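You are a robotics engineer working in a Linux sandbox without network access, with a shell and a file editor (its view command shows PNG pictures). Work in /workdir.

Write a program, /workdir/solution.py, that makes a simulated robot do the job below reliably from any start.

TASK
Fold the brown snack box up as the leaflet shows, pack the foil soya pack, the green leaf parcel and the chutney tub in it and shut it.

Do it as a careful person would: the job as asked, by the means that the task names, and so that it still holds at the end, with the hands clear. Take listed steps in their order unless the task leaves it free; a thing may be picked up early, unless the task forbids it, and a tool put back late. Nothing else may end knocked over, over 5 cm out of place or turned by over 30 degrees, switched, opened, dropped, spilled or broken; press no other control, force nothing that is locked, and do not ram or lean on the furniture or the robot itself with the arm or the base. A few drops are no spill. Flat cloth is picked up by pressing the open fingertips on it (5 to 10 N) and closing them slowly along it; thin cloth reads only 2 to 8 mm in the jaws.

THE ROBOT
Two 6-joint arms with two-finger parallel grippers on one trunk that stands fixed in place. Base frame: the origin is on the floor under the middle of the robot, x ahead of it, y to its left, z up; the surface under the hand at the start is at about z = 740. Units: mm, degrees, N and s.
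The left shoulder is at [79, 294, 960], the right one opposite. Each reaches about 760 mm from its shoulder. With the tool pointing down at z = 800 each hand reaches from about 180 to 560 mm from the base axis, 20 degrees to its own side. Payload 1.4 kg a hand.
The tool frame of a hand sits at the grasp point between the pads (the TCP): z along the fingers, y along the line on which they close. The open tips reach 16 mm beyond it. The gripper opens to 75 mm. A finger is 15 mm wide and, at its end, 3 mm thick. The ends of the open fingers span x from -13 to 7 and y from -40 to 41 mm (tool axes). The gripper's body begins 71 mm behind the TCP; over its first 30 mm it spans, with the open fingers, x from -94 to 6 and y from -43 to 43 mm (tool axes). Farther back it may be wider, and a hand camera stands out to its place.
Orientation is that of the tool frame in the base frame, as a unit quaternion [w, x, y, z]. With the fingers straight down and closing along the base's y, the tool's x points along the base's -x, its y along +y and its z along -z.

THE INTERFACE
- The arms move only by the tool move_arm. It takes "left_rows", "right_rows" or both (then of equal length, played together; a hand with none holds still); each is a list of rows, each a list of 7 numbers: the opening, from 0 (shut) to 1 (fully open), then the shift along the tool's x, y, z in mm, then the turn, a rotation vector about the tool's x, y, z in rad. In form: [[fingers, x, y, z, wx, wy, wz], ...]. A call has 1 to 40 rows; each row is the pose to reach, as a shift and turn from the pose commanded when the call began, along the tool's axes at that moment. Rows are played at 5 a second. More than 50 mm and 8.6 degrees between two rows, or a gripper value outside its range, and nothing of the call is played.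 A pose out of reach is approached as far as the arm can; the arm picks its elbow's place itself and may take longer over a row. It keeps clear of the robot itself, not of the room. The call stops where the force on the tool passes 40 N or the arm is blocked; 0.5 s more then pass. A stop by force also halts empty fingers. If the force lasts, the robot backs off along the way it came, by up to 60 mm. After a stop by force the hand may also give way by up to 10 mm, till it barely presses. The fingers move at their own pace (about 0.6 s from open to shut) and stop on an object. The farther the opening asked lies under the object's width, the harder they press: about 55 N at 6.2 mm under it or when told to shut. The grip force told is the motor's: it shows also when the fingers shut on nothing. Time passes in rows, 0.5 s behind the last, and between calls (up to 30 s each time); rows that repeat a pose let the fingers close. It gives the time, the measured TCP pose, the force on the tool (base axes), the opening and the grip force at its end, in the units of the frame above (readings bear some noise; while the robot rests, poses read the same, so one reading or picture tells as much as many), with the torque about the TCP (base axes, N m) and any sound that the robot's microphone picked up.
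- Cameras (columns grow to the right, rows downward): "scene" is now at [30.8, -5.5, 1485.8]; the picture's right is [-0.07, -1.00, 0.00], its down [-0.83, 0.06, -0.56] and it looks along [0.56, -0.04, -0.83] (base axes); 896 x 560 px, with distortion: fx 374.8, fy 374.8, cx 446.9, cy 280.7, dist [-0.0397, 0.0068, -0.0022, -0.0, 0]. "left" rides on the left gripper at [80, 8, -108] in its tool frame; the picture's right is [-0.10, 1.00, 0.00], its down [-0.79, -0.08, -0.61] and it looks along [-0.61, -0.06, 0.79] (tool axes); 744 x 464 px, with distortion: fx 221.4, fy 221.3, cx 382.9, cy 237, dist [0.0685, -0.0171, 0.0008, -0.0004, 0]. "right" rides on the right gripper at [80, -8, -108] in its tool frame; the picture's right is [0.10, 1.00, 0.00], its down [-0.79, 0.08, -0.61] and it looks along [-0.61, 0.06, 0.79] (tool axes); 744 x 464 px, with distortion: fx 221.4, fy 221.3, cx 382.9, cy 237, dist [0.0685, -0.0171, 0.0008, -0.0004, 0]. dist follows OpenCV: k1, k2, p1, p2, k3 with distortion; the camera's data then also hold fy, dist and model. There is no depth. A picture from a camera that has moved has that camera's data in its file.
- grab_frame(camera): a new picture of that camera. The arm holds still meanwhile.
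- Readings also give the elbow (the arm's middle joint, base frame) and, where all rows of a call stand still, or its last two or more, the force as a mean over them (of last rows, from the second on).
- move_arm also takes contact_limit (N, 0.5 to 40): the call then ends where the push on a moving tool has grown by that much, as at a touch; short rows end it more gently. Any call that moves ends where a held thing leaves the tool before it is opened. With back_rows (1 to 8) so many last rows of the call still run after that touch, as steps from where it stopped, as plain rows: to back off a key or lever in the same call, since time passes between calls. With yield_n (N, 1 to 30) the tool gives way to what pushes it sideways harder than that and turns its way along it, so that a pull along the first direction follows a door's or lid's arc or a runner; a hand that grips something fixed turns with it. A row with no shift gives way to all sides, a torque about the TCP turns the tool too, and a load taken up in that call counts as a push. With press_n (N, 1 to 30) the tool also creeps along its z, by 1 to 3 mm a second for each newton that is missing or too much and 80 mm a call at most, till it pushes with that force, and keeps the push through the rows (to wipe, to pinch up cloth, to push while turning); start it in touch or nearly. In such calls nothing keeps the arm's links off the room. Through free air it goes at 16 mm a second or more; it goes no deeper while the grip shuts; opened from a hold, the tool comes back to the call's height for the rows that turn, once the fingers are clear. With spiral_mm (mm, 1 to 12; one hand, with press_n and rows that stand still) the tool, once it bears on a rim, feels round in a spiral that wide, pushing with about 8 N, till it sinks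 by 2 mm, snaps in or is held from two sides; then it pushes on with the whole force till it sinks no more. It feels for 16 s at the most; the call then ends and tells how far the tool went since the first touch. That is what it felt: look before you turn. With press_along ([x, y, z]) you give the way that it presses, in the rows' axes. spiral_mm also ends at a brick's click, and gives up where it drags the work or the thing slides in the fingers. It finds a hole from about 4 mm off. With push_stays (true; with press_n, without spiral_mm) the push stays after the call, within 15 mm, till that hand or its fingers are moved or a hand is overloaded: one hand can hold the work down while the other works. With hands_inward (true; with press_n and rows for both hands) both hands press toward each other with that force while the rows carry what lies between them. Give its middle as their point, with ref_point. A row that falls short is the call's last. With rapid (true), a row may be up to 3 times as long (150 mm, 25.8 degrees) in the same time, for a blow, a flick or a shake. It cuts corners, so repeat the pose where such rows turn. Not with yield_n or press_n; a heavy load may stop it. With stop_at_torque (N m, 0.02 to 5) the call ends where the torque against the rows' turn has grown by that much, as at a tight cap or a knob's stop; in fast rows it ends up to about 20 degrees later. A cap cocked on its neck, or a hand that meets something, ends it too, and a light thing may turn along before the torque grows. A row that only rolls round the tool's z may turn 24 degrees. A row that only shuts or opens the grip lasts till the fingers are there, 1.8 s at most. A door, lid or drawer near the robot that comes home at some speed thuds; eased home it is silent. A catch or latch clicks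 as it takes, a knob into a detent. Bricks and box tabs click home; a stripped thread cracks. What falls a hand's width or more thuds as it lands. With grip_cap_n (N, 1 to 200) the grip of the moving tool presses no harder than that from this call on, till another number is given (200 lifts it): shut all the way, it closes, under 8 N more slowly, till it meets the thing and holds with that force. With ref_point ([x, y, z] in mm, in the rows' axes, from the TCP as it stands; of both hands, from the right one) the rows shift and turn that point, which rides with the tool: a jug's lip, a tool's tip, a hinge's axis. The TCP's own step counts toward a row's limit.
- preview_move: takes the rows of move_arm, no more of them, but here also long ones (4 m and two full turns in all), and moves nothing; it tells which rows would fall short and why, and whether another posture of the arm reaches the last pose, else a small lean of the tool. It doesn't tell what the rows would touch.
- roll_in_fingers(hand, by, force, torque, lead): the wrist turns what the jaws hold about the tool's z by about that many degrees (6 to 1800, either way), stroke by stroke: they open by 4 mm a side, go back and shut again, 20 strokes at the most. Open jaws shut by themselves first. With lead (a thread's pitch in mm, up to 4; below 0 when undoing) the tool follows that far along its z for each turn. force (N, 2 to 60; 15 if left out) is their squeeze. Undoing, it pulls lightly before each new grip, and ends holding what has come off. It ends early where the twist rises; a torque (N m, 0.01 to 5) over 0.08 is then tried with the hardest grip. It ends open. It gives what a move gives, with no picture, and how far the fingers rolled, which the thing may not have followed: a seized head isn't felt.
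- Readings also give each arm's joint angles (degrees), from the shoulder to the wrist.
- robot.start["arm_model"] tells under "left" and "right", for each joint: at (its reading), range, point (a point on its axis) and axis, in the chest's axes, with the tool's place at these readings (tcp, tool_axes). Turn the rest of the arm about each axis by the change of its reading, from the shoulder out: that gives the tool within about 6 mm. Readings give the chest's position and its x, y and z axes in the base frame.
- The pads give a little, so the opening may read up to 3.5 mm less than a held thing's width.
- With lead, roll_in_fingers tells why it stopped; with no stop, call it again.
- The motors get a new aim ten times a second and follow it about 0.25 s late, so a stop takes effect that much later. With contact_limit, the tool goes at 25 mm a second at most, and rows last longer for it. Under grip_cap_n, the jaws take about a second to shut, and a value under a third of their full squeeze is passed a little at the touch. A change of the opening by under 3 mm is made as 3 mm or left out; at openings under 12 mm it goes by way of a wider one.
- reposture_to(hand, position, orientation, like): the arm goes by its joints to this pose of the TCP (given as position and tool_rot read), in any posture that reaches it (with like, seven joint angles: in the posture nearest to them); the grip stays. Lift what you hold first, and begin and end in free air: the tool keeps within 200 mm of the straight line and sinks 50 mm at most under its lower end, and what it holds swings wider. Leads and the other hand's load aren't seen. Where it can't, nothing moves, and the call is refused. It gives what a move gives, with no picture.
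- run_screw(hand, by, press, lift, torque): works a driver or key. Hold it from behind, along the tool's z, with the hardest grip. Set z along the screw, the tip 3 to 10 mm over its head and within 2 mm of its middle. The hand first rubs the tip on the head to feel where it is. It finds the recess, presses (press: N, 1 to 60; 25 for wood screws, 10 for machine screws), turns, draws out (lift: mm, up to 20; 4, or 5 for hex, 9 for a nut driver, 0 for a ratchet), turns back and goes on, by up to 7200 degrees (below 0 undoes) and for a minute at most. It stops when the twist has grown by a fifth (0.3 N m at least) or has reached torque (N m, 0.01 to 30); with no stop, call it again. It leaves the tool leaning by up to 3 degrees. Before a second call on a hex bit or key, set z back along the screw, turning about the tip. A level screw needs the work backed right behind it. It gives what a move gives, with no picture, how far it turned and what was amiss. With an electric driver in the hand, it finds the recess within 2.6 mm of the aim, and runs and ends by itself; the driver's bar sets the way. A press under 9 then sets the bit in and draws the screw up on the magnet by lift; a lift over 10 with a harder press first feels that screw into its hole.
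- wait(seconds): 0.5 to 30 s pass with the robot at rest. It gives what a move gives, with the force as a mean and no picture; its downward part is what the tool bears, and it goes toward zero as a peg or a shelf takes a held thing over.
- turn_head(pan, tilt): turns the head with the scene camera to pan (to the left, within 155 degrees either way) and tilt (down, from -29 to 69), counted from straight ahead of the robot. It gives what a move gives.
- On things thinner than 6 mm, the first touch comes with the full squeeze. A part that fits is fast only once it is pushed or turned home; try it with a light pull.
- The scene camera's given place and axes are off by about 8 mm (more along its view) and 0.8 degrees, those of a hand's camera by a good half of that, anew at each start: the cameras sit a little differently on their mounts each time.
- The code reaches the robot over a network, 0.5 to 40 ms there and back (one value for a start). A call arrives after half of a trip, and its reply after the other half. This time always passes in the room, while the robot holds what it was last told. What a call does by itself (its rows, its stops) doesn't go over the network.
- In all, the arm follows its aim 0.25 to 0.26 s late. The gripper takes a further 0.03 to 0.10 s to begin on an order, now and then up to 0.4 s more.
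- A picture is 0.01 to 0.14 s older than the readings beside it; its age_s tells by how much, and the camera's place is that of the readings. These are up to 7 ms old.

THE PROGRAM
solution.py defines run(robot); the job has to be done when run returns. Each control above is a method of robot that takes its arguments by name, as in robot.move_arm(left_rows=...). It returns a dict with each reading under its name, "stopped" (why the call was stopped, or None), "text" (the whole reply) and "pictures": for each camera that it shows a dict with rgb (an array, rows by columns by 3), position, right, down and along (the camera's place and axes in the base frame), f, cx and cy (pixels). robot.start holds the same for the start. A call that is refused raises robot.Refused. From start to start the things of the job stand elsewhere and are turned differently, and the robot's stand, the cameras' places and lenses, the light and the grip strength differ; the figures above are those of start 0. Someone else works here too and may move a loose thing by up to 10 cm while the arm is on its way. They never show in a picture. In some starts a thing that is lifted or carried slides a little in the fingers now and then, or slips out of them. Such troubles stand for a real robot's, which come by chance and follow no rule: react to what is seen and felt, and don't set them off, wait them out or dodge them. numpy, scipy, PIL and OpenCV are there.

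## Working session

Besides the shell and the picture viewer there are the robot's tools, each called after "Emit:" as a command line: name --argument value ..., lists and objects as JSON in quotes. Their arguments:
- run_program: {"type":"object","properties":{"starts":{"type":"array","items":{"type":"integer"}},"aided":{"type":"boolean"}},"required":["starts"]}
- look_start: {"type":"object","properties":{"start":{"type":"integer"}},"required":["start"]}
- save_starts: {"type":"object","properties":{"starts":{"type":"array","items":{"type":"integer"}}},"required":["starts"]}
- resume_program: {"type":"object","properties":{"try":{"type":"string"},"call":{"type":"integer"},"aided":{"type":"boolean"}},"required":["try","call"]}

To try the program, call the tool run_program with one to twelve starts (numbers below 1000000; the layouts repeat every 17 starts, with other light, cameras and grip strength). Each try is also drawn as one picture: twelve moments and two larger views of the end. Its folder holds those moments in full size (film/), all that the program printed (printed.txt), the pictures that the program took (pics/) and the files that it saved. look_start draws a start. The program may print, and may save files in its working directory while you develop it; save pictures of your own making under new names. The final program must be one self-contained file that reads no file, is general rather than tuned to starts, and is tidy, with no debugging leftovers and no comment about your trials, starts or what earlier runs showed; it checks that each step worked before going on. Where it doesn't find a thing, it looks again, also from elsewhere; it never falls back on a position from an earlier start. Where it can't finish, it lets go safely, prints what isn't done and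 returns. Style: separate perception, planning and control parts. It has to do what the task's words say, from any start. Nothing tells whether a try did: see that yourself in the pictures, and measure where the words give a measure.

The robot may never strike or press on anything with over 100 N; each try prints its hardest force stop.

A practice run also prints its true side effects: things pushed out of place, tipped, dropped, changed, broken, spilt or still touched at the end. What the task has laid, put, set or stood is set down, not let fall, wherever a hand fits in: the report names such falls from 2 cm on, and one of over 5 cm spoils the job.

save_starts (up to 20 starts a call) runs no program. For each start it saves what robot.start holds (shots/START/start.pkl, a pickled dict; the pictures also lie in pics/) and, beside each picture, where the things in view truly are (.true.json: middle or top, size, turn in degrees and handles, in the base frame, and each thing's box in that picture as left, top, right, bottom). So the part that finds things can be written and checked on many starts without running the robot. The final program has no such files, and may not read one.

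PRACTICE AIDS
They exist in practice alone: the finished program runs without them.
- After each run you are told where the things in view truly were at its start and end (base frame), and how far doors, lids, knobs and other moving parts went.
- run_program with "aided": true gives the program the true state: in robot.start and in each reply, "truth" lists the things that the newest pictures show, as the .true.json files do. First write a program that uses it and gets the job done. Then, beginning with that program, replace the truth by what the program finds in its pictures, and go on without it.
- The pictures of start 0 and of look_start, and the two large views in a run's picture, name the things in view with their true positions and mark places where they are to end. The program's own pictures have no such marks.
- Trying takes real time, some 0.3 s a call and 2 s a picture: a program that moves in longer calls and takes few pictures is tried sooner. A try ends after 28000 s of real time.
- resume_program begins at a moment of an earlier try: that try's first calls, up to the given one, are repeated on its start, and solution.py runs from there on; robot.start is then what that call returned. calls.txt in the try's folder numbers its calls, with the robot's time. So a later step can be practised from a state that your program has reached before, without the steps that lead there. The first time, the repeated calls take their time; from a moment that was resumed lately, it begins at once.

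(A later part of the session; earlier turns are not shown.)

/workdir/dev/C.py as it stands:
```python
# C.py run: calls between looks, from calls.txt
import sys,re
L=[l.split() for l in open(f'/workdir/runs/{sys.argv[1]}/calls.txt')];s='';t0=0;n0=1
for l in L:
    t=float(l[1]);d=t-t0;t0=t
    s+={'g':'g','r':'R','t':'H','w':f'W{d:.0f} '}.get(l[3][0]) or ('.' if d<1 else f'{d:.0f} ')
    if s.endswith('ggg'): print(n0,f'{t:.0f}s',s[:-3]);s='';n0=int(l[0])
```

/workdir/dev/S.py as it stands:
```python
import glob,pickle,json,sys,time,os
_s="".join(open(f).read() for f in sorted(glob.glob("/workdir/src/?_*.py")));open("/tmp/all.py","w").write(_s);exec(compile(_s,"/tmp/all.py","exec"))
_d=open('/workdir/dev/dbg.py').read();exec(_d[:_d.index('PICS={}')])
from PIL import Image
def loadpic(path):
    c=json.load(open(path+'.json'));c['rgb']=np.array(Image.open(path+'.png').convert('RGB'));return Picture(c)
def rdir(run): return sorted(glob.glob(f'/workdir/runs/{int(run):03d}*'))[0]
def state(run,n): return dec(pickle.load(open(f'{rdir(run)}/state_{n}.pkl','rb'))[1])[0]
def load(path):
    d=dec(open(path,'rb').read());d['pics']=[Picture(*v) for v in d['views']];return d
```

```bash
cd /workdir/dev; python C.py 109_start229; grep -n "^def " ../src/d_manoeuvres.py; sed -n '/^def pry/,/^def fold_ear/p' ../src/d_manoeuvres.py; cat w.py; echo ----; cat x.py; echo ----; cat build.py
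```

```text
1 94s RRHgH5 g4 g3 g3 g3 g3 g3 g3 g3 g3 g4 gHgHR5 g4 g2 g4 g3 g3 g3 g2 g4 g3 g3 gHgHR4 ....
65 116s 2 ...3 1 3 gg..2 1 1 .3 R
85 123s 3 4 
90 143s 2 4 1 3 gg.2 1 1 1 3 R
106 166s 5 4 ...gg4 .1 4 R
121 194s 6 7 ..gg4 .1 7 R
135 219s 6 4 .....gg4 .1 4 R
152 228s 4 4 ..
159 255s 2 .....4 1 6 gg..2 1 1 1 4 R
181 282s 10 ...gg3 2 2 3 5 R
196 310s 10 ...gg3 2 3 3 5 R
211 337s 10 ...gg3 2 3 3 4 R
226 363s 9 ..gg3 2 3 3 4 R
240 392s 6 3 .....gg3 6 2 1 4 R
258 417s 7 ...gg3 2 4 3 3 R
273 443s 9 ...gg3 2 3 3 3 R
288 469s 10 .gg3 2 3 3 3 R
301 496s 9 ....gg2 2 4 3 3 R
317 522s 10 ...gg3 2 3 3 3 R
332 549s 8 .....gg2 2 3 3 3 R
349 576s 9 ...gg3 2 4 4 3 R
364 602s 8 ...gg3 2 3 4 3 R
379 626s 8 gg2 2 4 3 3 R
391 652s 9 ..gg2 2 4 3 3 R
405 676s 8 gg3 2 3 3 4 R
417 703s 9 ...gg3 2 4 3 4 R
432 728s 9 gg3 2 3 3 4 R
444 755s 9 ....gg3 2 3 3 4 R
45:def handle(box, along, tilt=0, height=14):
50:def approach(arms, hand, aim):
56:def take_hold(arms, box, hand, aim, opening, distance=50):
64:def release(arms, hand, aim, opening=30, distance=55):
71:def steady(arms, box, hand, spot, press, lean, swing, roll):
81:def lift_off(arms, hand, box):
86:def drag(arms, box, *, goal, hand=HANDS, across=Near(-60, -125, 0, 0.02), along=Near(-60, -80, 20, 0.05),
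98:def slide(arms, box, *, goal, wall, hand=HANDS, yaw=EITHER_WAY, tilt=Near(0, -45, 45, 0.1),
115:def pry(arms, box, *, name, dip=3, squeeze=13, hand=HANDS, yaw=EITHER_WAY, tilt=Near(0, -25, 25, 0.3),
144:def crease_over(arms, box, *, name, hand=HANDS, yaw=EITHER_WAY, tilt=Near(0, -25, 25, 0.3),
163:def fold_ear(arms, box, *, name, spot, yaw=EITHER_WAY, tilt=Near(90, 60, 105, 0.15), lead=Near(0, 0, 25, 0.2),
182:def roll_front_wall(arms, box, *, tilt=Near(-32, -42, -15, 0.15), along=Near(42, 25, 50, 0.15),
251:def press_tabs(arms, box, *, hand=HANDS, yaw=(-26, 26, 154, 206), tilt=Near(0, -20, 20, 0.3),
260:def raise_back_wall(arms, box, *, leeway, tilt=Near(0, -35, 35, 0.1), along=Near(0, -25, 25, 0.1),
282:def fold_lid_panel(arms, box, *, name, tilt, along, lead, swing, turn, peak, seconds, yaw=EITHER_WAY,
309:def shut_lid(arms, box, *, tilt=Near(10, -10, 25, 0.2), along=Near(-15, -40, 10, 0.1), fork_tilt=Near(10, -15, 20, 0.2),
369:def item_grip(box, item, yaw, lean, opening):
373:def pick_up(arms, box, *, item, hand, yaw, lean):
383:def put_down(arms, box, hand, goal, yaw, lean):
400:def set_aside(arms, box, *, room, item, y, x=(500, 440, 380, 320), x_shift=Near(0, -35, 35, 0.02),
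413:def rake(arms, box, *, room, item, hand=HANDS, roll=(0, 90, -90), lean=Near(25, 0, 60, 0.25),
433:def pack(arms, box, *, item, flip=(0, 180), end=(0, 180), spin=Near(0, -90, 90, 0), lean=Near(0, -32, 32, 0.25)):
def pry(arms, box, *, name, dip=3, squeeze=13, hand=HANDS, yaw=EITHER_WAY, tilt=Near(0, -25, 25, 0.3),
        along=Near(0, -35, 35, 0.1), lean=Near(45, 24, 45, 1.0)):
    """Lift a side by its edge: one fingertip holds the base down and the other pad carries the edge."""
    grip, rest, length = Grip(name, yaw, tilt, along), max(box.angles[name], 0), PANELS[name].length
    inset = min(68 - length * cos(rest), 30)
    stance = 90 - dip if rest < 8 else 87.5  # the outer finger must not ride up on flat card

    def straddling(width, press=17):
        return grip.aim(box, (width / 2 + 1.5 - inset, CARD / 2), stance, width, -press * Z, grip.tip())

    def rise(angle):
        return min(0.9, sin(rest) + inset / length * sin(angle))

    def leaning(angle):
        width = inset * cos(angle) + length * np.sqrt(1 - rise(angle)**2) - 3
        return grip.aim(box, (-inset, CARD), 90 + angle, width, -29 * Z, grip.tip(width / 2 + 1.5)).but(shut=True)

    approach(arms, hand, straddling(JAW_SPAN).backed(length * sin(rest) + 22))
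    arms.go(hand, *straddling(JAW_SPAN).landing(), step=14)
    arms.go(hand, straddling(JAW_SPAN, 28), straddling(inset - 1.5 + length * cos(rest), 28).but(shut=True), hold=3,
            grip_cap_n=squeeze if rest < 8 else 12)
    arms.go(hand, *map(leaning, np.linspace(0, lean, 5)[1:]), turn=4, step=8)
    here = arms.unloaded(hand)
    eased = here.about(grip.tip(here.opening / 2 + 1.5)).but(force=-7 * Z, shut=False)
    free = eased.opened(JAW_SPAN, point=grip.tip(JAW_SPAN / 2 + 1.5))
    arms.go(hand, eased, free.lifted(4), free.backed(40).lifted(15), step=14)
    return box.folded({name: 90 - acos(rise(lean))})


def crease_over(arms, box, *, name, hand=HANDS, yaw=EITHER_WAY, tilt=Near(0, -25, 25, 0.3),
                along=Near(0, -35, 35, 0.1), lean=Near(41, 30, 45, 1.1)):
    """Bend a raised side far inward: one fingertip stands on the base and the other finger closes toward it."""
    grip = Grip(name, yaw, tilt, along)

    def stroke(angle, opening, push=0):
        return grip.aim(box, (-46, CARD), 90 + angle, opening, (-push, 0, -27), grip.tip(opening / 2 + 1.5))

    astride = stroke(0, JAW_SPAN).shifted(14 * box.crease(name).R[:, 0])
    approach(arms, hand, astride.backed(68))
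    arms.go(hand, astride.backed(24), *stroke(2, JAW_SPAN).landing(), step=14, grip_cap_n=25)
    arms.go(hand, *[stroke(share * lean, JAW_SPAN - 22 * share, 3 * share) for share in np.linspace(0, 1, 8)[1:]],
            *[stroke(lean, opening, min(5, opening / 6)) for opening in (46, 39, 32, 25, 18, 12, 7)])
    arms.wait(18)
    arms.go(hand, stroke(lean, 7).but(force=-12 * Z), *[stroke(lean, opening).lifted(5) for opening in (20, 35, 50, 65)],
            stroke(10, JAW_SPAN).backed(8), stroke(10, JAW_SPAN).backed(70))
    return box.folded({name: 89})


def fold_ear(arms, box, *, name, spot, yaw=EITHER_WAY, tilt=Near(90, 60, 105, 0.15), lead=Near(0, 0, 25, 0.2),
----
_send=Arms.send
def send(self,steps,**o):
    if 'raise_bac:12' not in where(): return _send(self,steps,**o)
    for k in range(0,len(steps),2):
        _send(self,steps[k:k+2],**o);say('bw',ang('BW'),ang('LID'),ang('FL'),ang('LW'),ang('RW'),SPY.T['brown snack box']['tilt'])
        if k>=8: self.picture('scene')
    return len(steps),'',0
Arms.send=send
def experiment(job):
    job.carry_out(find_plan(job.room,raise_back_wall),['back wall'])
----
import sys,glob,base64,zlib,pickle,os
# build.py experiment.py [try mark]
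os.chdir('/workdir')
s=''.join(open(f).read() for f in sorted(glob.glob('src/?_*.py')))
if len(sys.argv)>1:
    st=None
    if len(sys.argv)>2:
        d=glob.glob(f'runs/{sys.argv[2]}*')[0];b=open(f'{d}/state_{sys.argv[3]}.pkl','rb').read();st=base64.b64encode(zlib.compress(b));print(d,'call',pickle.loads(b)[0])
    s+=open('dev/dbg.py').read()+f'\nSTATE={st!r}\n'+''.join(open('dev/'+f).read() for f in sys.argv[1].split(','))
compile(s,'solution.py','exec');open('solution.py','w').write(s)
```

View /workdir/runs/109_start229/film.png

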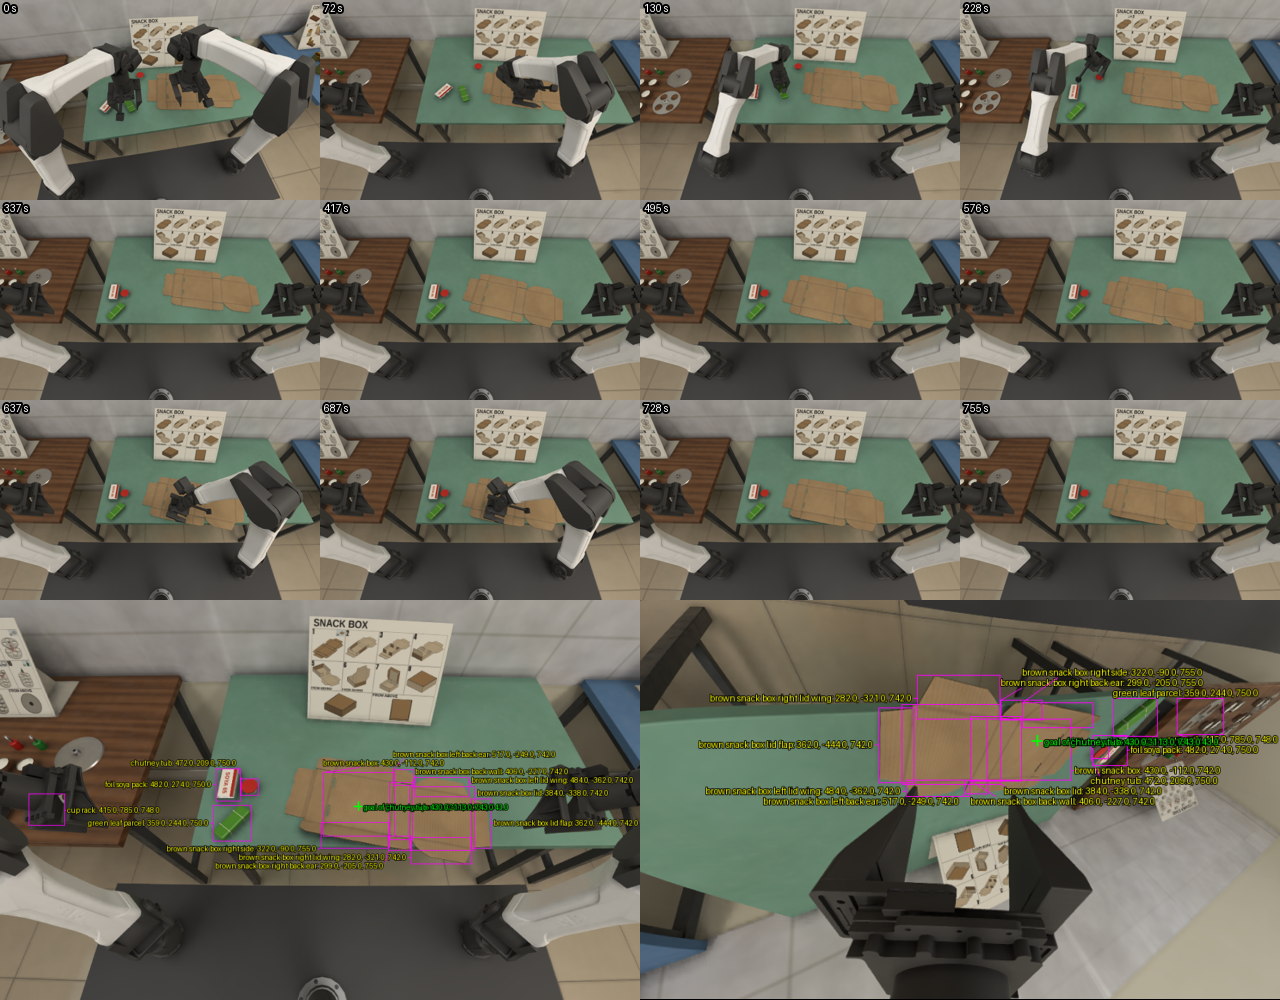

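```bash
cd /workdir/dev; cat dbg.py; cat one.py; echo ---; cat L; echo ---; cat T; echo ---; cat A.py; echo ---; cat M.py
```

```text
import pickle,base64,zlib,traceback,time,io
np.set_printoptions(precision=1,suppress=True,linewidth=200)
SH={'right side':'RS','left side':'LS','right front ear':'RFE','left front ear':'LFE','right back ear':'RBE','left back ear':'LBE','front wall':'FW','wall top':'WT','inner wall':'IW','back wall':'BW','lid':'LID','right lid wing':'RW','left lid wing':'LW','lid flap':'FL'}
KEY={k.replace('lid ',''):v for k,v in SH.items()}
DLIM=5;CHEAT=False;SAVE=True;LASTSTEP=99
def short(n): return KEY.get(n) or (''.join(w[0] for w in n.split()).upper() if ' ' in n else n)
def show(plan):
    o=[]
    for k,v in plan.settings.items():
        d=(plan.manoeuvre.__kwdefaults__ or {}).get(k)
        if k=='room' or (isinstance(d,Near) and abs(d.best-v)<3): continue
        if k=='item': o.append('%s(%d,%d,%d)'%(v.name.split()[1],*v.foot.p[:2],v.foot.yaw))
        elif isinstance(v,Pose): o.append('->(%d,%d,%d)'%(*v.p[:2],v.yaw))
        elif isinstance(v,str): o.append(short(v))
        elif np.isscalar(v): o.append(f'{k}{v:.0f}')
    return f"{plan.manoeuvre.__name__} {' '.join(o)} P{plan.penalty:.0f} "+' '.join(f'{short(k)}:{g:.0f}' for k,g in sorted(plan.gaps.items(),key=lambda kv:kv[1])[:3] if g<4)
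class Spy:
    def __init__(s,r,n=0):
        s.r=r;s.start=r.start;s.Refused=r.Refused;s.n=n;s.T={};s.fresh={};s.log=[];s.job=None;s.t=0;s.G=Pose();s.last={};s.see(r.start);s.f=open('log.txt','w');s.f2=open('trace.txt','w')
    def see(s,r):
        s.t=r.get('t',s.t)
        for t in r.get('truth',[]):
            k=t['name'].replace('brown snack box ','');k=SH.get(k,k);s.T[k]=t;s.fresh[k]=s.n
    def __getattr__(s,k):
        def f(**kw):
            try: r=getattr(s.r,k)(**kw)
            except s.Refused as e: s.n+=1;say('! refused',k,e);raise
            s.n+=1;s.see(r)
            for a,v in r.items():
                if not a.startswith(('left_','right_','chest','head','left joints','right joints')) and a not in('text','t','truth','pictures','stops so far') and not a.startswith('stopped in') and v: say('!',where(),a,str(v)[:130])
            s.log.append((s.n,k,{a:v for a,v in r.items() if a not in('pictures','text')}))
            if k in('move_arm','wait'):
                hs=[h for h in HANDS if h+'_rows' in kw]
                print(s.n,where(),*[f"{h[0].upper()}{len(kw[h+'_rows'])} F{np.round(r[h+'_ft_force']).astype(int)} w{r[h+'_gripper_width']:.1f}" for h in hs],boxs(),changed(),file=s.f2,flush=True)
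            return r
        return f
MAN=set()
def where():
    st=[f for f in traceback.extract_stack() if 'self.perform' not in f.line and f.name in MAN|{'ease','back_out','park','calibrate','settle','reach','release','take_hold','steady','lift_off','pick_up','put_down'}]
    return '/'.join(f.name[:9]+(':%d'%(f.lineno-globals()[f.name].__code__.co_firstlineno) if f.name in globals() else '') for f in st)
def say(*a):
    t=' '.join(f'{x:.1f}' if isinstance(x,float) else str(x) for x in (SPY.n,)+a)
    print(t,file=SPY.f,flush=True);print('#',t,file=SPY.f2,flush=True)
def ang(k): return SPY.T[k]['now'] if k in SPY.T else float('nan')
def changed():
    o=[]
    for k in SH.values():
        if k in SPY.T and abs(ang(k)-SPY.last.get(k,0))>1.5: SPY.last[k]=ang(k);o.append(f'{k}={ang(k):.0f}')
    for k in ITEM_SIZES:
        if k in SPY.T and np.abs(np.subtract(SPY.T[k]['centre'],SPY.last.get(k,0))).max()>3: SPY.last[k]=SPY.T[k]['centre'];o.append('%s(%d,%d,%d,t%d)'%(k.split()[1],*SPY.G(SPY.last[k]),SPY.T[k].get('tilt',0)))
    return ' '.join(o)
def tbox():
    b=SPY.T['brown snack box'];return on_table(*b['centre'][:2],b['yaw']+180)
def boxs():
    b=SPY.T.get('brown snack box')
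    if not b: return ''
    P=SPY.G@tbox();v=np.r_[P.p[:2],b['centre'][2],P.yaw,b['tilt']]
    if np.abs(v-SPY.last.get('box',0)).max()<1.5: return ''
    SPY.last['box']=v;return '@(%d,%d,%d,%d,t%d)'%tuple(v)
def tB(): return Box(SPY.G@tbox(),{k:ang(v) for k,v in KEY.items() if v in SPY.T})
def titems(): return {k:Item(k,SPY.G@on_table(*SPY.T[k]['centre'][:2],wrap(SPY.T[k]['yaw'],180)*(k!=TUB))) for k in ITEM_SIZES if k in SPY.T}
class Enc(pickle.Pickler):
    def persistent_id(s,o):
        if isinstance(o,Spy): return ('spy',)
        if isinstance(o,type) and globals().get(o.__name__) is o and o.__module__==Pose.__module__: return ('cls',o.__name__)
        for h in HANDS:
            if o is PARKING[h]: return ('park',h)
class Dec(pickle.Unpickler):
    def persistent_load(s,p): return globals().get('SPY') if p[0]=='spy' else globals()[p[1]] if p[0]=='cls' else PARKING[p[1]]
def enc(o): b=io.BytesIO();Enc(b).dump(o);return b.getvalue()
def dec(b): return Dec(io.BytesIO(b)).load()
def mark():
    pickle.dump((SPY.n,enc((SPY.job,SPY.G,SPY.step)),SPY.T),open(f'state_{SPY.n}.pkl','wb'))
PICS={}
_pi=Picture.__init__
def pi(self,data,camera=None): _pi(self,data,camera);self.data=data
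Picture.__init__=pi
_pic=Arms.picture
def pic(self,camera):
    p=_pic(self,camera);PICS[camera]=p;return p
Arms.picture=pic
def dump(name,cams,**more):
    if SAVE: open(f'{name}_{SPY.n:04d}.pkl','wb').write(enc(dict(views=[({k:(np.array(v) if k=='rgb' else v) for k,v in dict(PICS[c].data).items()},PICS[c].camera) for c in cams],true=SPY.T and tB(),items=titems(),table=SPY.job.room.table,**more)))
_look=Job.look
def look(job,*creases,**k):
    prior=job.room.box;t0=time.process_time();_look(job,*creases,**k);b=job.room.box
    dump('look',('scene',*HANDS),prior=prior,creases=creases,est=b)
    names=[n for c in creases for n in guesses_for(c)[0]];o=['(%d,%d,%d)'%(*b.pose.p[:2],b.pose.yaw)]
    if SPY.T:
        t=tB();e=t.pose.step_to(b.pose)[[0,1,5]]
        if np.abs(e*[1,1,2]).max()>2: o.append(f'ERR{e}')
        for n in KEY:
            bad=bool(abs(b.angles[n]-t.angles[n])>5)
            if n in names or abs(b.angles[n]-t.angles[n])>9: o.append(f'{KEY[n]}={b.angles[n]:.0f}'+(f'/{t.angles[n]:.0f}'+'*'*(n in names))*bad)
        for n,i in titems().items():
            if n not in job.items: o.append(n.split()[1]+' unseen')
            elif np.linalg.norm(job.items[n].foot.p-i.foot.p)>6: o.append(n.split()[1]+f' off{(job.items[n].foot.p-i.foot.p)[:2]}')
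        if CHEAT: job.room.box=t;job.note_things(PICS['scene'])
    else: o+=[f'{KEY[n]}={b.angles[n]:.0f}' for n in names]
    say('  look',*o);mark()
Job.look=look
_run=Plan.run
def prun(plan,arms):
    if isinstance(arms,Rehearsal): return _run(plan,arms)
    MAN.add(plan.manoeuvre.__name__);say(show(plan))
    try: return _run(plan,arms)
    except Exception as e: say('! INT',str(e)[:100]);raise
Plan.run=prun
_conf=Arms.moved_things
def conf(self,hand):
    r=_conf(self,hand)
    if r-set(self[hand].aim.touching or () if self[hand].aim.shut else ()): dump('confirm',('scene',hand),landmarks=self.landmarks);say('! moved',*r)
    return r
Arms.moved_things=conf
_loc=Arms.locate
def loc(self,hand,item):
    try:
        r=_loc(self,hand,item);t=titems().get(item.name)
        say('  locate','unseen' if r is item else item.foot.step_to(r.foot)[[0,1,5]],'err',t and t.foot.step_to(r.foot)[[0,1,5]]);return r
    finally: dump('locate',(hand,),item=item)
Arms.locate=loc
def whole(job):
    for k,(name,step) in enumerate(job.steps()):
        if SPY.step<=k<=LASTSTEP:
            SPY.step=k;step()
            if k==0:
                if SPY.T: SPY.G=job.room.box.pose@tbox().inverse()
                L=job.leaflet;say('ready views',*[len(job.arms[h].calibration.views) for h in HANDS],'G',SPY.T and tbox().step_to(job.room.box.pose)[[0,1,5]],'leaflet',L and np.r_[L.pose((-70,0,-150))[:2],L.pose.yaw,L.size[1]].round());mark()
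    say('DONE')
experiment=whole
Arms.slack=frozenset()
def run(robot):
    global SPY
    if STATE:
        n,j,T=pickle.loads(zlib.decompress(base64.b64decode(STATE)));SPY=Spy(robot,n);SPY.T={**T,**SPY.T};job,SPY.G,SPY.step=dec(j)
    else: SPY=Spy(robot);job=Job(SPY);SPY.step=0
    SPY.job=job
    try: experiment(job)
    except Exception as e:
        say('FAILED',repr(e)[:150],[] if isinstance(e,Failed) else [f'{f.name}:{f.line[:60]}' for f in traceback.extract_tb(e.__traceback__)[-4:]])
    pickle.dump(SPY.log,open('log.pkl','wb'));SPY.last={};say('end t=%d cpu=%d'%(SPY.t,time.process_time()),boxs(),changed())
class Enough(Exception): pass
_pf=Job.perform
def pf(job,*a,**k): _pf(job,*a,**k);raise Enough
Job.perform=pf
---
#!/bin/bash
# L [run_prefix] [from] [to]
for d in $(ls -d /workdir/runs/${1}* | sort | tail -${N:-1}); do echo $d; awk -v a=${2:-0} -v b=${3:-99999} '$1>=a && $1<=b' $d/log.txt | grep -v '! INT stopped' | sed 's/; the commande.*//; s/stopped stopped in/stop/; s/(the readings are.*//; s/the force on the tool passed its limit/force/; s/the arm was //; s/(hand on something outside)/(outside)/; s/out of reach, approached as far as the arm can/OOR/; s/the arm can.t take that pose from this posture/posture/' | sed -z 's/\n[0-9]* *  look/ =>/g; s/\n[0-9]*   locate/ loc/g' | cut -c1-200; done
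---
#!/bin/bash
# T [run] [from] [to]: compact trace
d=$(ls -d /workdir/runs/${1}* | sort | tail -1)
awk -v a=${2:-0} -v b=${3:-99999} '{n=($1=="#")?$2:($1=="miss")?n:$1} n>=a && n<=b' $d/trace.txt | sed -z 's/\n    miss/ m/g' | grep -v "\(settle\|reach\|back_out\) .*w[0-9.]* *\( m.*\)\?$" | sed 's/ [a-z_]*:/ :/; s/  */ /g; s/\[ /[/g' | cut -c1-170
---
# A.py run from to keys: true angles whenever they change by 0.5
import pickle,sys,glob
from S import SH
d=sorted(glob.glob(f'/workdir/runs/{sys.argv[1]}*'))[-1];keys=sys.argv[4].split(',');A={};last={}
W={int(l.split()[0]):l.split()[1] for l in open(d+'/trace.txt') if l[0].isdigit() and len(l.split())>1};th=float(sys.argv[5]) if len(sys.argv)>5 else .5
for n,k,r in pickle.load(open(d+'/log.pkl','rb')):
    for t in r.get('truth',[]):
        if 'now' in t: A[SH.get(t['name'].replace('brown snack box ',''))]=t['now']
    if int(sys.argv[2])<=n<=int(sys.argv[3]) and (r.get('heard') or any(abs(A.get(k,0)-last.get(k,999))>th for k in keys)):
        last=dict(A);print(n,W.get(n,k),*[f'{k}={A.get(k)}' for k in keys],r.get('heard') or '')
---
# M.py run: one compact paragraph per start
import glob,re,sys
AB={'set_aside':'as','rake':'rk','pry':'p','crease_over':'c','slide':'s','fold_ear':'e','roll_front_wall':'FW','raise_back_wall':'BW','fold_lid_panel':'w','pack':'pk','shut_lid':'SH','press_tabs':'pt','drag':'dr'}
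for d in sorted(glob.glob(f'/workdir/runs/{sys.argv[1]}*'),key=lambda d:int(d.split('start')[1])):
    o=[];m=None
    for l in open(d+'/log.txt'):
        w=l.split();n=w[0]
        if w[1] in AB:
            m=AB[w[1]];P=int(re.search(r' P(\d+)',l)[1]);o.append((f'{n}:' if m in('FW','SH','rk') else '')+m+(f'(P{P})' if P>19 else ''))
        elif w[1]=='look':
            A=re.findall(r'([A-Z]+)=(-?\d+)(/-?\d+)?(\*?)',l);B=[a for a in A if m in('BW','SH') or a[0] not in('BW','LID')]
            k={'BW':2,'SH':2,'FW':1,'s':0,'as':0,'rk':0,'pk':0,'pt':0}.get(m,1)
            o[-1]+=','.join(a[1]+a[2] for a in B[:k])
            o+=[f'[{n} {a[0]}={a[1]}{a[2]}{a[3]}]' for a in A if a not in B[:k] and a[2] and abs(int(a[1])-int(a[2][1:]))>13]
            e=re.search(r'ERR\[(.*?)\]',l)
            if e and max(abs(float(x))*f for x,f in zip(e[1].split(),(1,1,2)))>5: o.append(f'[{n} ERR{e[1]}]')
            if m!='SH': o+=[f'[{n} {x}]' for x in re.findall(r'\w+ unseen|\w+ off\[.*?\]',l)]
        elif w[1]=='!':
            if 'click' in l: o[-1]+='+'*l.count('click')
            elif 'INT stopped' in l or 'INT left hand out' in l or 'INT right hand out' in l: o[-1]+='INT'
            elif 'left the tool' in l and w[2].startswith(('pry','crease')): pass
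            else:
                t=re.sub(r'; the command.*|stopped stopped in |\(the readings.*|the force on the tool passed its limit at |the arm was |out of reach, approached as far as the arm can|hand|the ','',' '.join(w[2:]));o.append(f'<{n} {t[:95]}>')
        elif w[1]=='locate':
            e=re.search(r'err \[(.*?)\]',l)
            if 'unseen' in l or e and max(abs(float(x)) for x in e[1].split()[:2])>6: o.append(f'[{n} {" ".join(w[1:])}]')
        elif w[1]=='ready': o.append('v'+w[3]+','+w[4])
        elif w[1] in('DONE','FAILED'): o.append(' '.join(w)[:230])
        elif w[1]=='end': o.append(' '.join(x for x in w[2:] if not re.match(r'[A-Z]+=(8[6-9]|9[0-4])$|WT=7[5-9]|IW=10[0-3]|cpu|.*,753,t0',x)))
    print(d.split('_')[-1],re.sub(' +',' ',' '.join(o)))
```

```bash
cd /workdir; cat src/e_control.py; sed -n 1,113p src/d_manoeuvres.py
```

```text
# ======================================================================================
# Control
# ======================================================================================

def read_pose(reply, hand):
    w, x, y, z = reply[hand + "_tool_rot"]
    return Pose(reply[hand + "_position"], Rotation.from_quat([x, y, z, w]).as_matrix())


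def number_after(words, text, otherwise):
    found = re.search(words + r" (\d+(\.\d+)?)", text)
    return float(found[1]) if found else otherwise


class Arm:
    """Turns aims into commands for one soft arm, allowing for its calibration, friction and load."""

    GIVE = np.array([0.06, 0.06, 0.06, 0.1, 0.1, 0.1])  # bending that the motors do not read

    def __init__(self, hand, reply):
        self.hand = hand
        self.command = read_pose(reply, hand)
        self.calibration = ArmCalibration(hand, self.command.inverse() @ Picture(reply["pictures"][hand]).camera)
        self.friction = np.array([0.2, 0.6, 0.5, 0.35, 0.35, 0.3])  # degrees by which each joint trails
        self.drift, self.trim = np.zeros(6), np.zeros(3)
        self.read(reply)
        self.aim = Aim(self.command(TIP), self.command.R, self.width)

    def read(self, reply):
        self.q = arm_joints(self.hand, read_pose(reply, self.hand))[0]
        self.width, self.squeeze = float(reply[self.hand + "_gripper_width"]), float(reply[self.hand + "_grip_force"])
        self.press = float(reply[self.hand + "_ft_force"][2])

    @property
    def strain(self):
        """How far each joint is held back from its command by something other than friction."""
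        strain = arm_joints(self.hand, self.command)[0] - self.q
        return strain - np.clip(strain, -self.friction, self.friction)

    @property
    def pose(self):
        return self.calibration.true_pose(self.q - self.GIVE * self.strain)

    def commands(self, path):
        """The poses and openings to command so that the tool follows a path of aims."""
        commands, before = [], self.calibration.joints_for(self.aim.tool)
        for aim in path:
            q = self.calibration.joints_for(aim.tool)
            self.drift = np.clip(self.drift + (q - before) / 0.3, -1, 1)
            strain = load_strain(self.hand, q, aim.point, aim.force, aim.moment)
            ahead = q + strain * (1 + self.GIVE) + self.drift * self.friction
            pose = arm_chain(self.hand, np.clip(ahead, *JOINT_RANGE.T))[0]
            commands.append((pose.shifted(self.trim), 0.0 if aim.shut else aim.opening))
            before, self.aim = q, aim
        return commands

    def rows(self, commands):
        steps = [(opening, self.command.step_to(pose)) for pose, opening in commands]
        return [[float(np.clip(opening / JAW_SPAN, 0, 1)), *step[:3].tolist(), *np.radians(step[3:]).tolist()]
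                for opening, step in steps]

    def miss(self):
        """The shift that would bring the aimed point of the tool to its place."""
        return self.aim.place - self.pose(self.aim.point)

    def unloaded(self):
        """The aim that leaves the tool where it is, exerting nothing."""
        self.aim, self.trim = self.aim.shifted(self.trim), np.zeros(3)
        return self.aim.relaxed(place=self.pose(self.aim.point), R=self.pose.R,
                                opening=self.width if self.aim.shut else self.aim.opening)

    def rest_where_it_is(self):
        self.aim, self.drift = self.unloaded(), np.zeros(6)

    def learn_friction(self):
        """After a move through free air, the joints trail by their friction alone."""
        trail = arm_joints(self.hand, self.command)[0] - self.q
        self.friction = np.clip(self.friction + 0.15 * self.drift * (trail - self.drift * self.friction), 0.1, 1.5)


class Arms:
    """Moves both arms through aims. It offers a manoeuvre the same methods as a rehearsal does."""

    def __init__(self, robot):
        self.robot = robot
        self.arm = {hand: Arm(hand, robot.start) for hand in HANDS}
        self.room = Room({hand: arm.calibration for hand, arm in self.arm.items()})
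        self.head_error = Pose()
        self.landmarks, self.suspects = {}, set()
        self.clicks = 0
        self.slack = set()  # the hands whose load a stop has taken off

    def __getitem__(self, hand):
        return self.arm[hand]

    def note(self, reply):
        """Take in a reply. After a stop, both hands are commanded to where they are."""
        for hand, arm in self.arm.items():
            arm.read(reply)
            if reply.get("stopped"):
                arm.command = read_pose(reply, hand)
                self.slack.add(hand)
        self.clicks += str(reply.get("heard")).count("click")

    def picture(self, camera):
        data = self.robot.grab_frame(camera=camera)["pictures"][camera]
        if camera in HANDS:
            return Picture(data, self[camera].calibration.camera(self[camera].q))
        picture = Picture(data)
        picture.camera = picture.camera @ self.head_error
        self.room.hide_robot(picture, {hand: arm.aim for hand, arm in self.arm.items()})
        return picture

    def jump(self, hand, aim):
        """Go by the joints through free air; this also sets the command anew."""
        arm = self[hand]
        pose = arm_chain(hand, arm.calibration.joints_for(aim.tool))[0]
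        x, y, z, w = Rotation.from_matrix(pose.R).as_quat().tolist()
        self.note(self.robot.reposture_to(hand=hand, position=pose.p.tolist(), orientation=[w, x, y, z]))
        arm.command, arm.aim, arm.trim = pose, aim, np.zeros(3)

    def send(self, steps, **options):
        """Play steps in one call. Gives how many were begun, why it was stopped and by how far a hand fell short."""
        poses = {hand: [self[hand].command, *[step[hand][0] for step in steps]] for hand in steps[0]}
        rows = {hand + "_rows": self[hand].rows([step[hand] for step in steps]) for hand in poses}
        reply = self.robot.move_arm(**rows, **options)
        stop, reaches = reply.get("stopped") or "", {key.split()[0]: reply[key] for key in reply if "out of reach" in key}
        begun = int(number_after("row", " ".join([stop, *reaches.values()]), len(steps)))
        begun = min(max(begun, 1), len(steps))
        shortfalls = {hand: number_after("short by", reaches.get(hand, ""), 0) for hand in poses}
        for hand, shortfall in shortfalls.items():
            back = poses[hand][begun].step_to(poses[hand][begun - 1])
            self[hand].command = poses[hand][begun].nudged(back * min(1, shortfall / (np.linalg.norm(back[:3]) + 1e-9)))
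        self.note(reply)
        return begun, stop, max(shortfalls.values())

    def play(self, paths, carrying=False, **options):
        """Play paths of aims. After a stop that does no harm, the loads are taken up again and the rest follows."""
        todo = [dict(zip(paths, step)) for step in zip(*(self[hand].commands(path) for hand, path in paths.items()))]
        at_work = all(path[-1].shut or path[-1].force.any() for path in paths.values())
        interruptions = 0
        while todo:
            todo = self.in_short_rows(todo)
            count = min(len(todo), 40)
            idle = {hand: (arm.command, 0.0 if arm.aim.shut else arm.aim.opening)
                    for hand, arm in self.arm.items() if hand not in todo[0] and arm.aim is not PARKING[hand]}
            begun, stop, shortfall = self.send(todo[:count], **options)
            interruptions += bool(stop) or begun < count
            shifted = "left the tool" in stop and not carrying
            strained = "blocked" in stop and at_work and not carrying and begun == count
            if interruptions > 8 or shortfall > 8 or stop and not (shifted or strained):
                for arm in self.arm.values():
                    arm.rest_where_it_is()
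                raise Interrupted(stop or "a hand does not reach so far")
            todo = todo[begun - shifted:]
            if stop and idle:
                todo = [{**idle, **step} for step in todo] or [idle]

    def in_short_rows(self, steps):
        """Steps (a pose and an opening for each hand), split where one is too long or takes up a load again."""
        rows, before = [], {hand: (self[hand].command, None) for hand in steps[0]}
        for step in steps:
            ways = {hand: before[hand][0].step_to(pose) for hand, (pose, _) in step.items()}
            parts = 1 + int(max(max(np.linalg.norm(w[:3]) / 47, np.linalg.norm(w[3:]) / 8.2) for w in ways.values()))
            ease = 3 if self.slack & set(step) else 1
            rows += [{hand: (before[hand][0].nudged(share * ways[hand]), step[hand][1]) for hand in step}
                     for share in np.linspace(0, 1, ease * parts + 1)[1:]**ease]
            before, self.slack = step, self.slack - set(step)
        return rows

    def move(self, routes, step=25.0, turn=6.0, hold=0, **options):
        """Lead each hand through its list of aims; the hands reach their n-th aims together."""
        paths = {hand: [self[hand].aim] for hand in routes}
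        for leg in zip(*routes.values()):
            pairs = [(paths[hand][-1], aim) for hand, aim in zip(routes, leg)]
            count = 1
            for start, end in pairs:
                change = start.tool.step_to(end.tool)
                load = np.linalg.norm((end.force - start.force) / [2.5, 2.5, 6])
                count = max(count, np.linalg.norm(change[:3]) / step + load, np.linalg.norm(change[3:]) / turn + load)
            count = int(np.ceil(count))
            for path, (start, end) in zip(paths.values(), pairs):
                path += [start.toward(end, (k + 1) / count) for k in range(count)]
        self.play({hand: path[1:] + path[-1:] * hold for hand, path in paths.items()}, **options)

    def go(self, hand, *aims, **options):
        self.move({hand: aims}, **options)

    def settle(self, hand, along=(X, Y, Z), tolerance=1.5, carrying=False):
        """Work off what is left between the aim and the true place, unless something is in the way."""
        arm, along, trim = self[hand], np.array(along), self[hand].trim
        for _ in range(5):
            if np.abs(along @ arm.miss()).max() < tolerance:
                return
            arm.trim = np.clip(arm.trim + 0.7 * along @ arm.miss() @ along, -12, 12)
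            self.play({hand: [arm.aim]}, carrying)
        if np.abs(along @ arm.miss()).max() > 2 * tolerance:
            arm.trim = (arm.trim + trim) / 2

    def reach(self, hand, aim):
        """Set the jaws and go to an aim through free air."""
        arm = self[hand]
        if arm.aim.shut or abs(arm.aim.opening - aim.opening) > 2:
            self.go(hand, arm.aim.about(TIP).opened(aim.opening), grip_cap_n=200)
        arm.aim, arm.trim = arm.aim.shifted(arm.trim), np.zeros(3)
        self.play({hand: plan_transit(self.room, hand, arm.aim, aim, self[OTHER[hand]].aim)})

    def grasp(self, hand, aim, cap):
        self.go(hand, aim, hold=6, grip_cap_n=cap)
        if not max(0.8, aim.opening - 8) < self[hand].width < aim.opening + 8:
            raise Interrupted(f"the {hand} hand missed its grasp")

    def loosen(self, hand):
        """Open the jaws just so far that they no longer squeeze what they hold."""
        arm = self[hand]
        for opening in arm.width + np.array([1.3, 1.7, 2.1, 2.6]):
            if arm.squeeze > 12:
                self.go(hand, arm.aim.but(opening=opening, shut=False), hold=8)

    def ease(self, hand, aim):
        """Stop pressing: a hand that still pressed would strike the table once its jaws opened."""
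        for _ in range(6):
            self.go(hand, aim.relaxed(), hold=2)
            if self[hand].press < 14:
                return
            self[hand].command = self[hand].command.shifted(-4 * Z)  # it lies deeper than was thought

    def unloaded(self, hand):
        if hand in self.slack:
            self[hand].rest_where_it_is()
        return self[hand].unloaded()

    def miss(self, hand):
        return self[hand].miss()

    def wait(self, seconds):
        self.note(self.robot.wait(seconds=seconds))

    def clicked(self, times):
        return self.clicks >= times

    def need(self, **_):
        """What a manoeuvre needs has been seen to in its rehearsal."""

    def watch(self, landmarks):
        """Note the points that tell whether things have moved. After a false alarm, a thing is let off once."""
        unmoved = {name for name in self.suspects & set(landmarks)
                   if np.linalg.norm(landmarks[name].mean(0) - self.landmarks[name].mean(0)) < 5}
        self.landmarks, self.suspects = {name: landmarks[name] for name in set(landmarks) - unmoved}, set()

    def moved_things(self, hand):
        """The names of the things in whose places this hand's camera or the head's sees the bare table."""
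        self.suspects = set()
        for picture in (self.picture(hand), self.picture("scene")):
            for name, points in self.landmarks.items():
                seen_from_above = unit(picture.camera.p - points)[:, 2] > 0.45
                if picture.shows("bare table", points)[seen_from_above].sum() >= 4:
                    self.suspects.add(name)
        return self.suspects

    def confirm(self, hand):
        """Make sure that nothing was moved while the hand was on its way."""
        if self.moved_things(hand):
            raise Interrupted(f"the {min(self.suspects)} has moved")

    def locate(self, hand, item):
        """A thing's place as the camera of the hand above it sees it."""
        seen = find_items(self.picture(hand), self.room.table).get(item.name)
        if not seen:
            return item
        step = item.foot.step_to(seen.foot)
        if np.hypot(*step[:2]) > 16 or abs(wrap(step[5], 180)) > 14:
            raise Interrupted(f"the {item.name} has moved")
        return Item(item.name, item.foot.nudged([*step[:2], 0, 0, 0, wrap(step[5], 180)]))

    def back_out(self):
        """Take all load off, let go and draw both hands back from where they are."""
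        for hand, arm in self.arm.items():
            if arm.aim.touching is not None:
                with suppress(Interrupted):
                    self.ease(hand, arm.unloaded())
        for hand, arm in self.arm.items():
            for way in (-arm.pose.R[:, 2], Z, unit(Z + SIDE[hand] * Y)):
                with suppress(Interrupted):
                    if arm.aim.touching is not None:
                        free = arm.unloaded().opened(min(JAW_SPAN, arm.width + 22))
                        self.go(hand, free, hold=2, grip_cap_n=40)
                        self.go(hand, free.shifted(60 * way + 15 * Z, touching=None), step=12)

    def park(self):
        away = [hand for hand in HANDS if self[hand].aim is not PARKING[hand]]
        for hand in sorted(away, key=lambda hand: -SIDE[hand] * self[hand].aim.place[1]):
            try:
                self.reach(hand, PARKING[hand])
            except Interrupted:
                self.go(hand, self.unloaded(hand).lifted(50), step=12)
                self.reach(hand, PARKING[hand])
            self.jump(hand, PARKING[hand])


# ======================================================================================
# Planning: the manoeuvres
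#
# Each takes the arms (or a rehearsal), the box as it stands and the settings found by the search.
# Creases spring back by nearly half, so each is bent far past its place and held there for a while.
# ======================================================================================

EITHER_WAY = (90, -90)
PINCHED_CARD, PINCHED_WALL = 2.5, 9.0
ROLLED = {"front wall": 90, "wall top": 82, "inner wall": 98}
DOUBLE_WALL = (*FRONT_STRIP, "left front ear", "right front ear")
WORK_ZONE = Block(on_table(375, -155, 0), (410, 660, 1000))
SLOTS = {SOYA: (-36, 13, 77), LEAF: (42, 10, 103), TUB: (7, -56, 0)}  # u, v and turn in the box


class Grip:
    """A way for a hand to stand across a crease: jaws closing across it, wrist tilted along it."""

    def __init__(self, name, yaw, tilt, along, touching=None):
        self.name, self.yaw, self.tilt, self.along = name, yaw, tilt, along
        self.touching = touching or carried_by([name])
        self.R = rotation(X, tilt) @ attitude(yaw)

    def aim(self, box, place, angle, opening, force=(0, 0, 0), point=TIP, moment=0.0):
        """An aim in the crease's frame (outward, up), with the jaws' faces parallel to a panel at `angle`."""
        return Aim((place[0], 0, place[1]), rotation(Y, 90 - angle) @ self.R, opening, force, point, -moment * Y,
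                   box=box, touching=self.touching).within(box.crease(self.name, self.along))

    def tip(self, offset=0.0):
        """The lowest corner of the fingers' ends, `offset` toward the finger on the box's inside."""
        return np.array([6.0 * np.clip(self.tilt * self.yaw / 450, -1, 1), np.sign(self.yaw) * offset, TIP_LENGTH])

    def face(self, box, name):
        """Maps points of the flat blank on a panel into the crease's frame."""
        return box.crease(self.name, self.along).inverse() @ box.placement(name)

    def pinch(self, box, angle, radius, press=0.0, moment=0.0):
        place = (radius * cos(angle), CARD / 2 + radius * sin(angle))
        aim = self.aim(box.folded({self.name: angle}), place, angle, PINCHED_CARD, moment=moment)
        return aim.but(force=-press * Z, shut=True)


def handle(box, along, tilt=0, height=14):
    """The aim that holds the box by its finished front wall."""
    return Grip("front wall", -90, tilt, along, DOUBLE_WALL).aim(box, (-3.5, height), 90, PINCHED_WALL).but(shut=True)


def approach(arms, hand, aim):
    arms.reach(hand, aim)
    arms.settle(hand)
    arms.confirm(hand)


def take_hold(arms, box, hand, aim, opening, distance=50):
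    ready = aim.opened(opening, box=box)
    approach(arms, hand, ready.backed(distance))
    arms.go(hand, ready, step=12)
    arms.settle(hand, tolerance=2.5)
    arms.grasp(hand, aim.relaxed(), cap=45)


def release(arms, hand, aim, opening=30, distance=55):
    free = aim.opened(opening)
    arms.ease(hand, aim)
    arms.go(hand, free, hold=2)
    arms.go(hand, free.backed(distance), step=14)


def steady(arms, box, hand, spot, press, lean, swing, roll):
    """Hold the box down with the fingertips on a spot of flat card."""
    heading = SIDE[hand] * (90 + swing)
    aim = Aim(box.pose((*spot, CARD)), attitude(heading + roll, lean, heading), 14, -press * Z, box=box, touching=())
    aim = aim.but(point=TIP - np.clip(aim.R[2] * 12, -1, 1) * [6, aim.opening / 2 + 2, 0])
    approach(arms, hand, aim.lifted(70))
    arms.go(hand, *aim.landing(), step=16)
    return aim


def lift_off(arms, hand, box):
    aim = arms.unloaded(hand).but(box=box)
    arms.go(hand, aim, aim.lifted(70), step=14)


def drag(arms, box, *, goal, hand=HANDS, across=Near(-60, -125, 0, 0.02), along=Near(-60, -80, 20, 0.05),
         lean=Near(10, 5, 45, 0.1), swing=Near(70, -20, 120, 0.02), roll=(180, 90, -90), percent=Near(100, 30, 100, 0.8)):
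    """Draw the flat blank toward a place with the fingertips pressed on it."""
    shift = (goal.p - box.pose.p) * percent / 100
    aim = steady(arms, box, hand, (across, along), 8, lean, swing, roll)
    route = [aim.shifted(share * shift, force=aim.force + 5 * unit(shift), box=box.moved(box.pose.shifted(share * shift)))
             for share in np.linspace(0, 1, 5)]
    arms.go(hand, *route, step=8)
    lift_off(arms, hand, route[-1].box)
    return route[-1].box


def slide(arms, box, *, goal, wall, hand=HANDS, yaw=EITHER_WAY, tilt=Near(0, -45, 45, 0.1),
          along=Near(0, -50, 50, 0.04), angle=Near(91, 60, 100, 0.2), percent=Near(100, 30, 100, 0.8)):
    """Take the box by a raised wall and slide it toward a pose."""
    way = box.pose.step_to(goal) * percent / 100
    stages = [box.moved(box.pose.nudged(share * way)) for share in np.linspace(0, 1, 6)]
    if wall == "front wall":
        route = [handle(stage, 0.6 * along, tilt, height=28) for stage in stages]
    else:
        in_line = [name for name in carried_by([wall]) if name == wall or box.angles[name] < 45]
        route = [Grip(wall, yaw, tilt, along, in_line).pinch(stage, angle, 26) for stage in stages]
    take_hold(arms, box, hand, route[0], 40 + max(0, min(angle - box.angles[wall], 30)))
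    arms.go(hand, *route[1:], step=12, turn=3)
    arms.settle(hand, along=[X, Y], tolerance=3)
    release(arms, hand, arms.unloaded(hand), 40)
    return stages[-1]
```

```bash
cd /workdir/dev; cat > x.py <<'EOF'
LASTSTEP=2
EOF
python build.py x.py
```

```text
(no output)
```

Emit:
run_program --starts '[229]' --aided true

```text
start 229: the program ran to its end; ended at 720 s after 456 calls; force stops 0; side effects: none; picture: runs/110_start229/film.png
truly, at the start (base frame, mm): brown snack box middle [531.0, -222.0, 741.0], turned 171.0 degrees; foil soya pack middle [488.0, 217.0, 750.0], turned 140.0 degrees; brown snack box inside top [531.0, -224.0, 743.0], turned 171.0 degrees; green leaf parcel middle [473.0, 99.0, 750.0], turned 20.0 degrees; chutney tub middle [680.0, 16.0, 750.0], turned -6.0 degrees; brown snack box right side middle [419.0, -205.0, 741.0], turned to 0.0 degrees (shut 90.0, open 0.0); brown snack box right front ear middle [438.0, -89.0, 741.0], turned to -0.0 degrees (shut 90.0, open 0.0); brown snack box right back ear middle [401.0, -321.0, 741.0], turned to 0.0 degrees (shut 90.0, open 0.0); brown snack box inner wall middle [559.0, -47.0, 741.0], turned to -0.0 degrees (shut 90.0, open 0.0); brown snack box wall top middle [554.0, -76.0, 741.0], turned to -0.0 degrees (shut 90.0, open 0.0); brown snack box front wall middle [549.0, -106.0, 741.0], turned to -0.0 degrees (shut 90.0, open 0.0); brown snack box back wall middle [513.0, -339.0, 741.0], turned to -0.0 degrees (shut 90.0, open 0.0); brown snack box right lid wing middle [393.0, -438.0, 741.0], turned to 0.0 degrees (shut 90.0, open 0.0); brown snack box lid middle [495.0, -451.0, 741.0], turned to 0.0 degrees (shut 90.0, open 0.0); brown snack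 box left side middle [643.0, -240.0, 741.0], turned to 0.0 degrees (shut 90.0, open 0.0); brown snack box left front ear middle [661.0, -124.0, 741.0], turned to -0.0 degrees (shut 90.0, open 0.0)
truly, at the end (base frame, mm): brown snack box middle [433.0, -121.0, 742.0], turned 172.0 degrees; foil soya pack middle [482.0, 273.0, 750.0], turned -179.0 degrees; brown snack box inside top [433.0, -122.0, 743.0], turned 172.0 degrees; green leaf parcel middle [346.0, 216.0, 750.0], turned 0.0 degrees; chutney tub middle [381.0, 304.0, 750.0], turned -30.0 degrees; brown snack box right lid wing middle [297.0, -338.0, 742.0], turned to 0.0 degrees (shut 90.0, open 0.0); brown snack box lid flap middle [384.0, -457.0, 742.0], turned to 0.0 degrees (shut 90.0, open 0.0); brown snack box lid middle [400.0, -349.0, 742.0], turned to -0.0 degrees (shut 90.0, open 0.0); brown snack box right back ear middle [304.0, -221.0, 742.0], turned to 0.1 degrees (shut 90.0, open 0.0); brown snack box back wall middle [416.0, -238.0, 742.0], turned to 0.0 degrees (shut 90.0, open 0.0); brown snack box left lid wing middle [501.0, -368.0, 742.0], turned to 0.0 degrees (shut 90.0, open 0.0); brown snack box left back ear middle [528.0, -253.0, 742.0], turned to 0.0 degrees (shut 90.0, open 0.0); brown snack box right side middle [321.0, -104.0, 742.0], turned to 0.1 degrees (shut 90.0, open 0.0); cup rack middle [415.0, 785.0, 748.0], turned -90.0 degrees
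truly, parts that move: brown snack box right side turns from 90 (shut) to 0 (open) degrees: 0 at the start, 0 to 0.3 on the way, 0.1 at the end; brown snack box right front ear turns from 90 (shut) to 0 (open) degrees: -0 at the start, -0 to -0 on the way, 0 at the end; brown snack box right back ear turns from 90 (shut) to 0 (open) degrees: 0 at the start, 0 to 0.1 on the way, 0.1 at the end; brown snack box inner wall turns from 90 (shut) to 0 (open) degrees: -0 at the start, -0 to -0 on the way, -0 at the end; brown snack box wall top turns from 90 (shut) to 0 (open) degrees: -0 at the start, -0 to -0 on the way, -0 at the end; brown snack box front wall turns from 90 (shut) to 0 (open) degrees: -0 at the start, -0 to 0.1 on the way, 0 at the end; brown snack box back wall turns from 90 (shut) to 0 (open) degrees: -0 at the start, -0 to -0 on the way, 0 at the end; brown snack box right lid wing turns from 90 (shut) to 0 (open) degrees: 0 at the start, 0 to 0 on the way, 0 at the end
```

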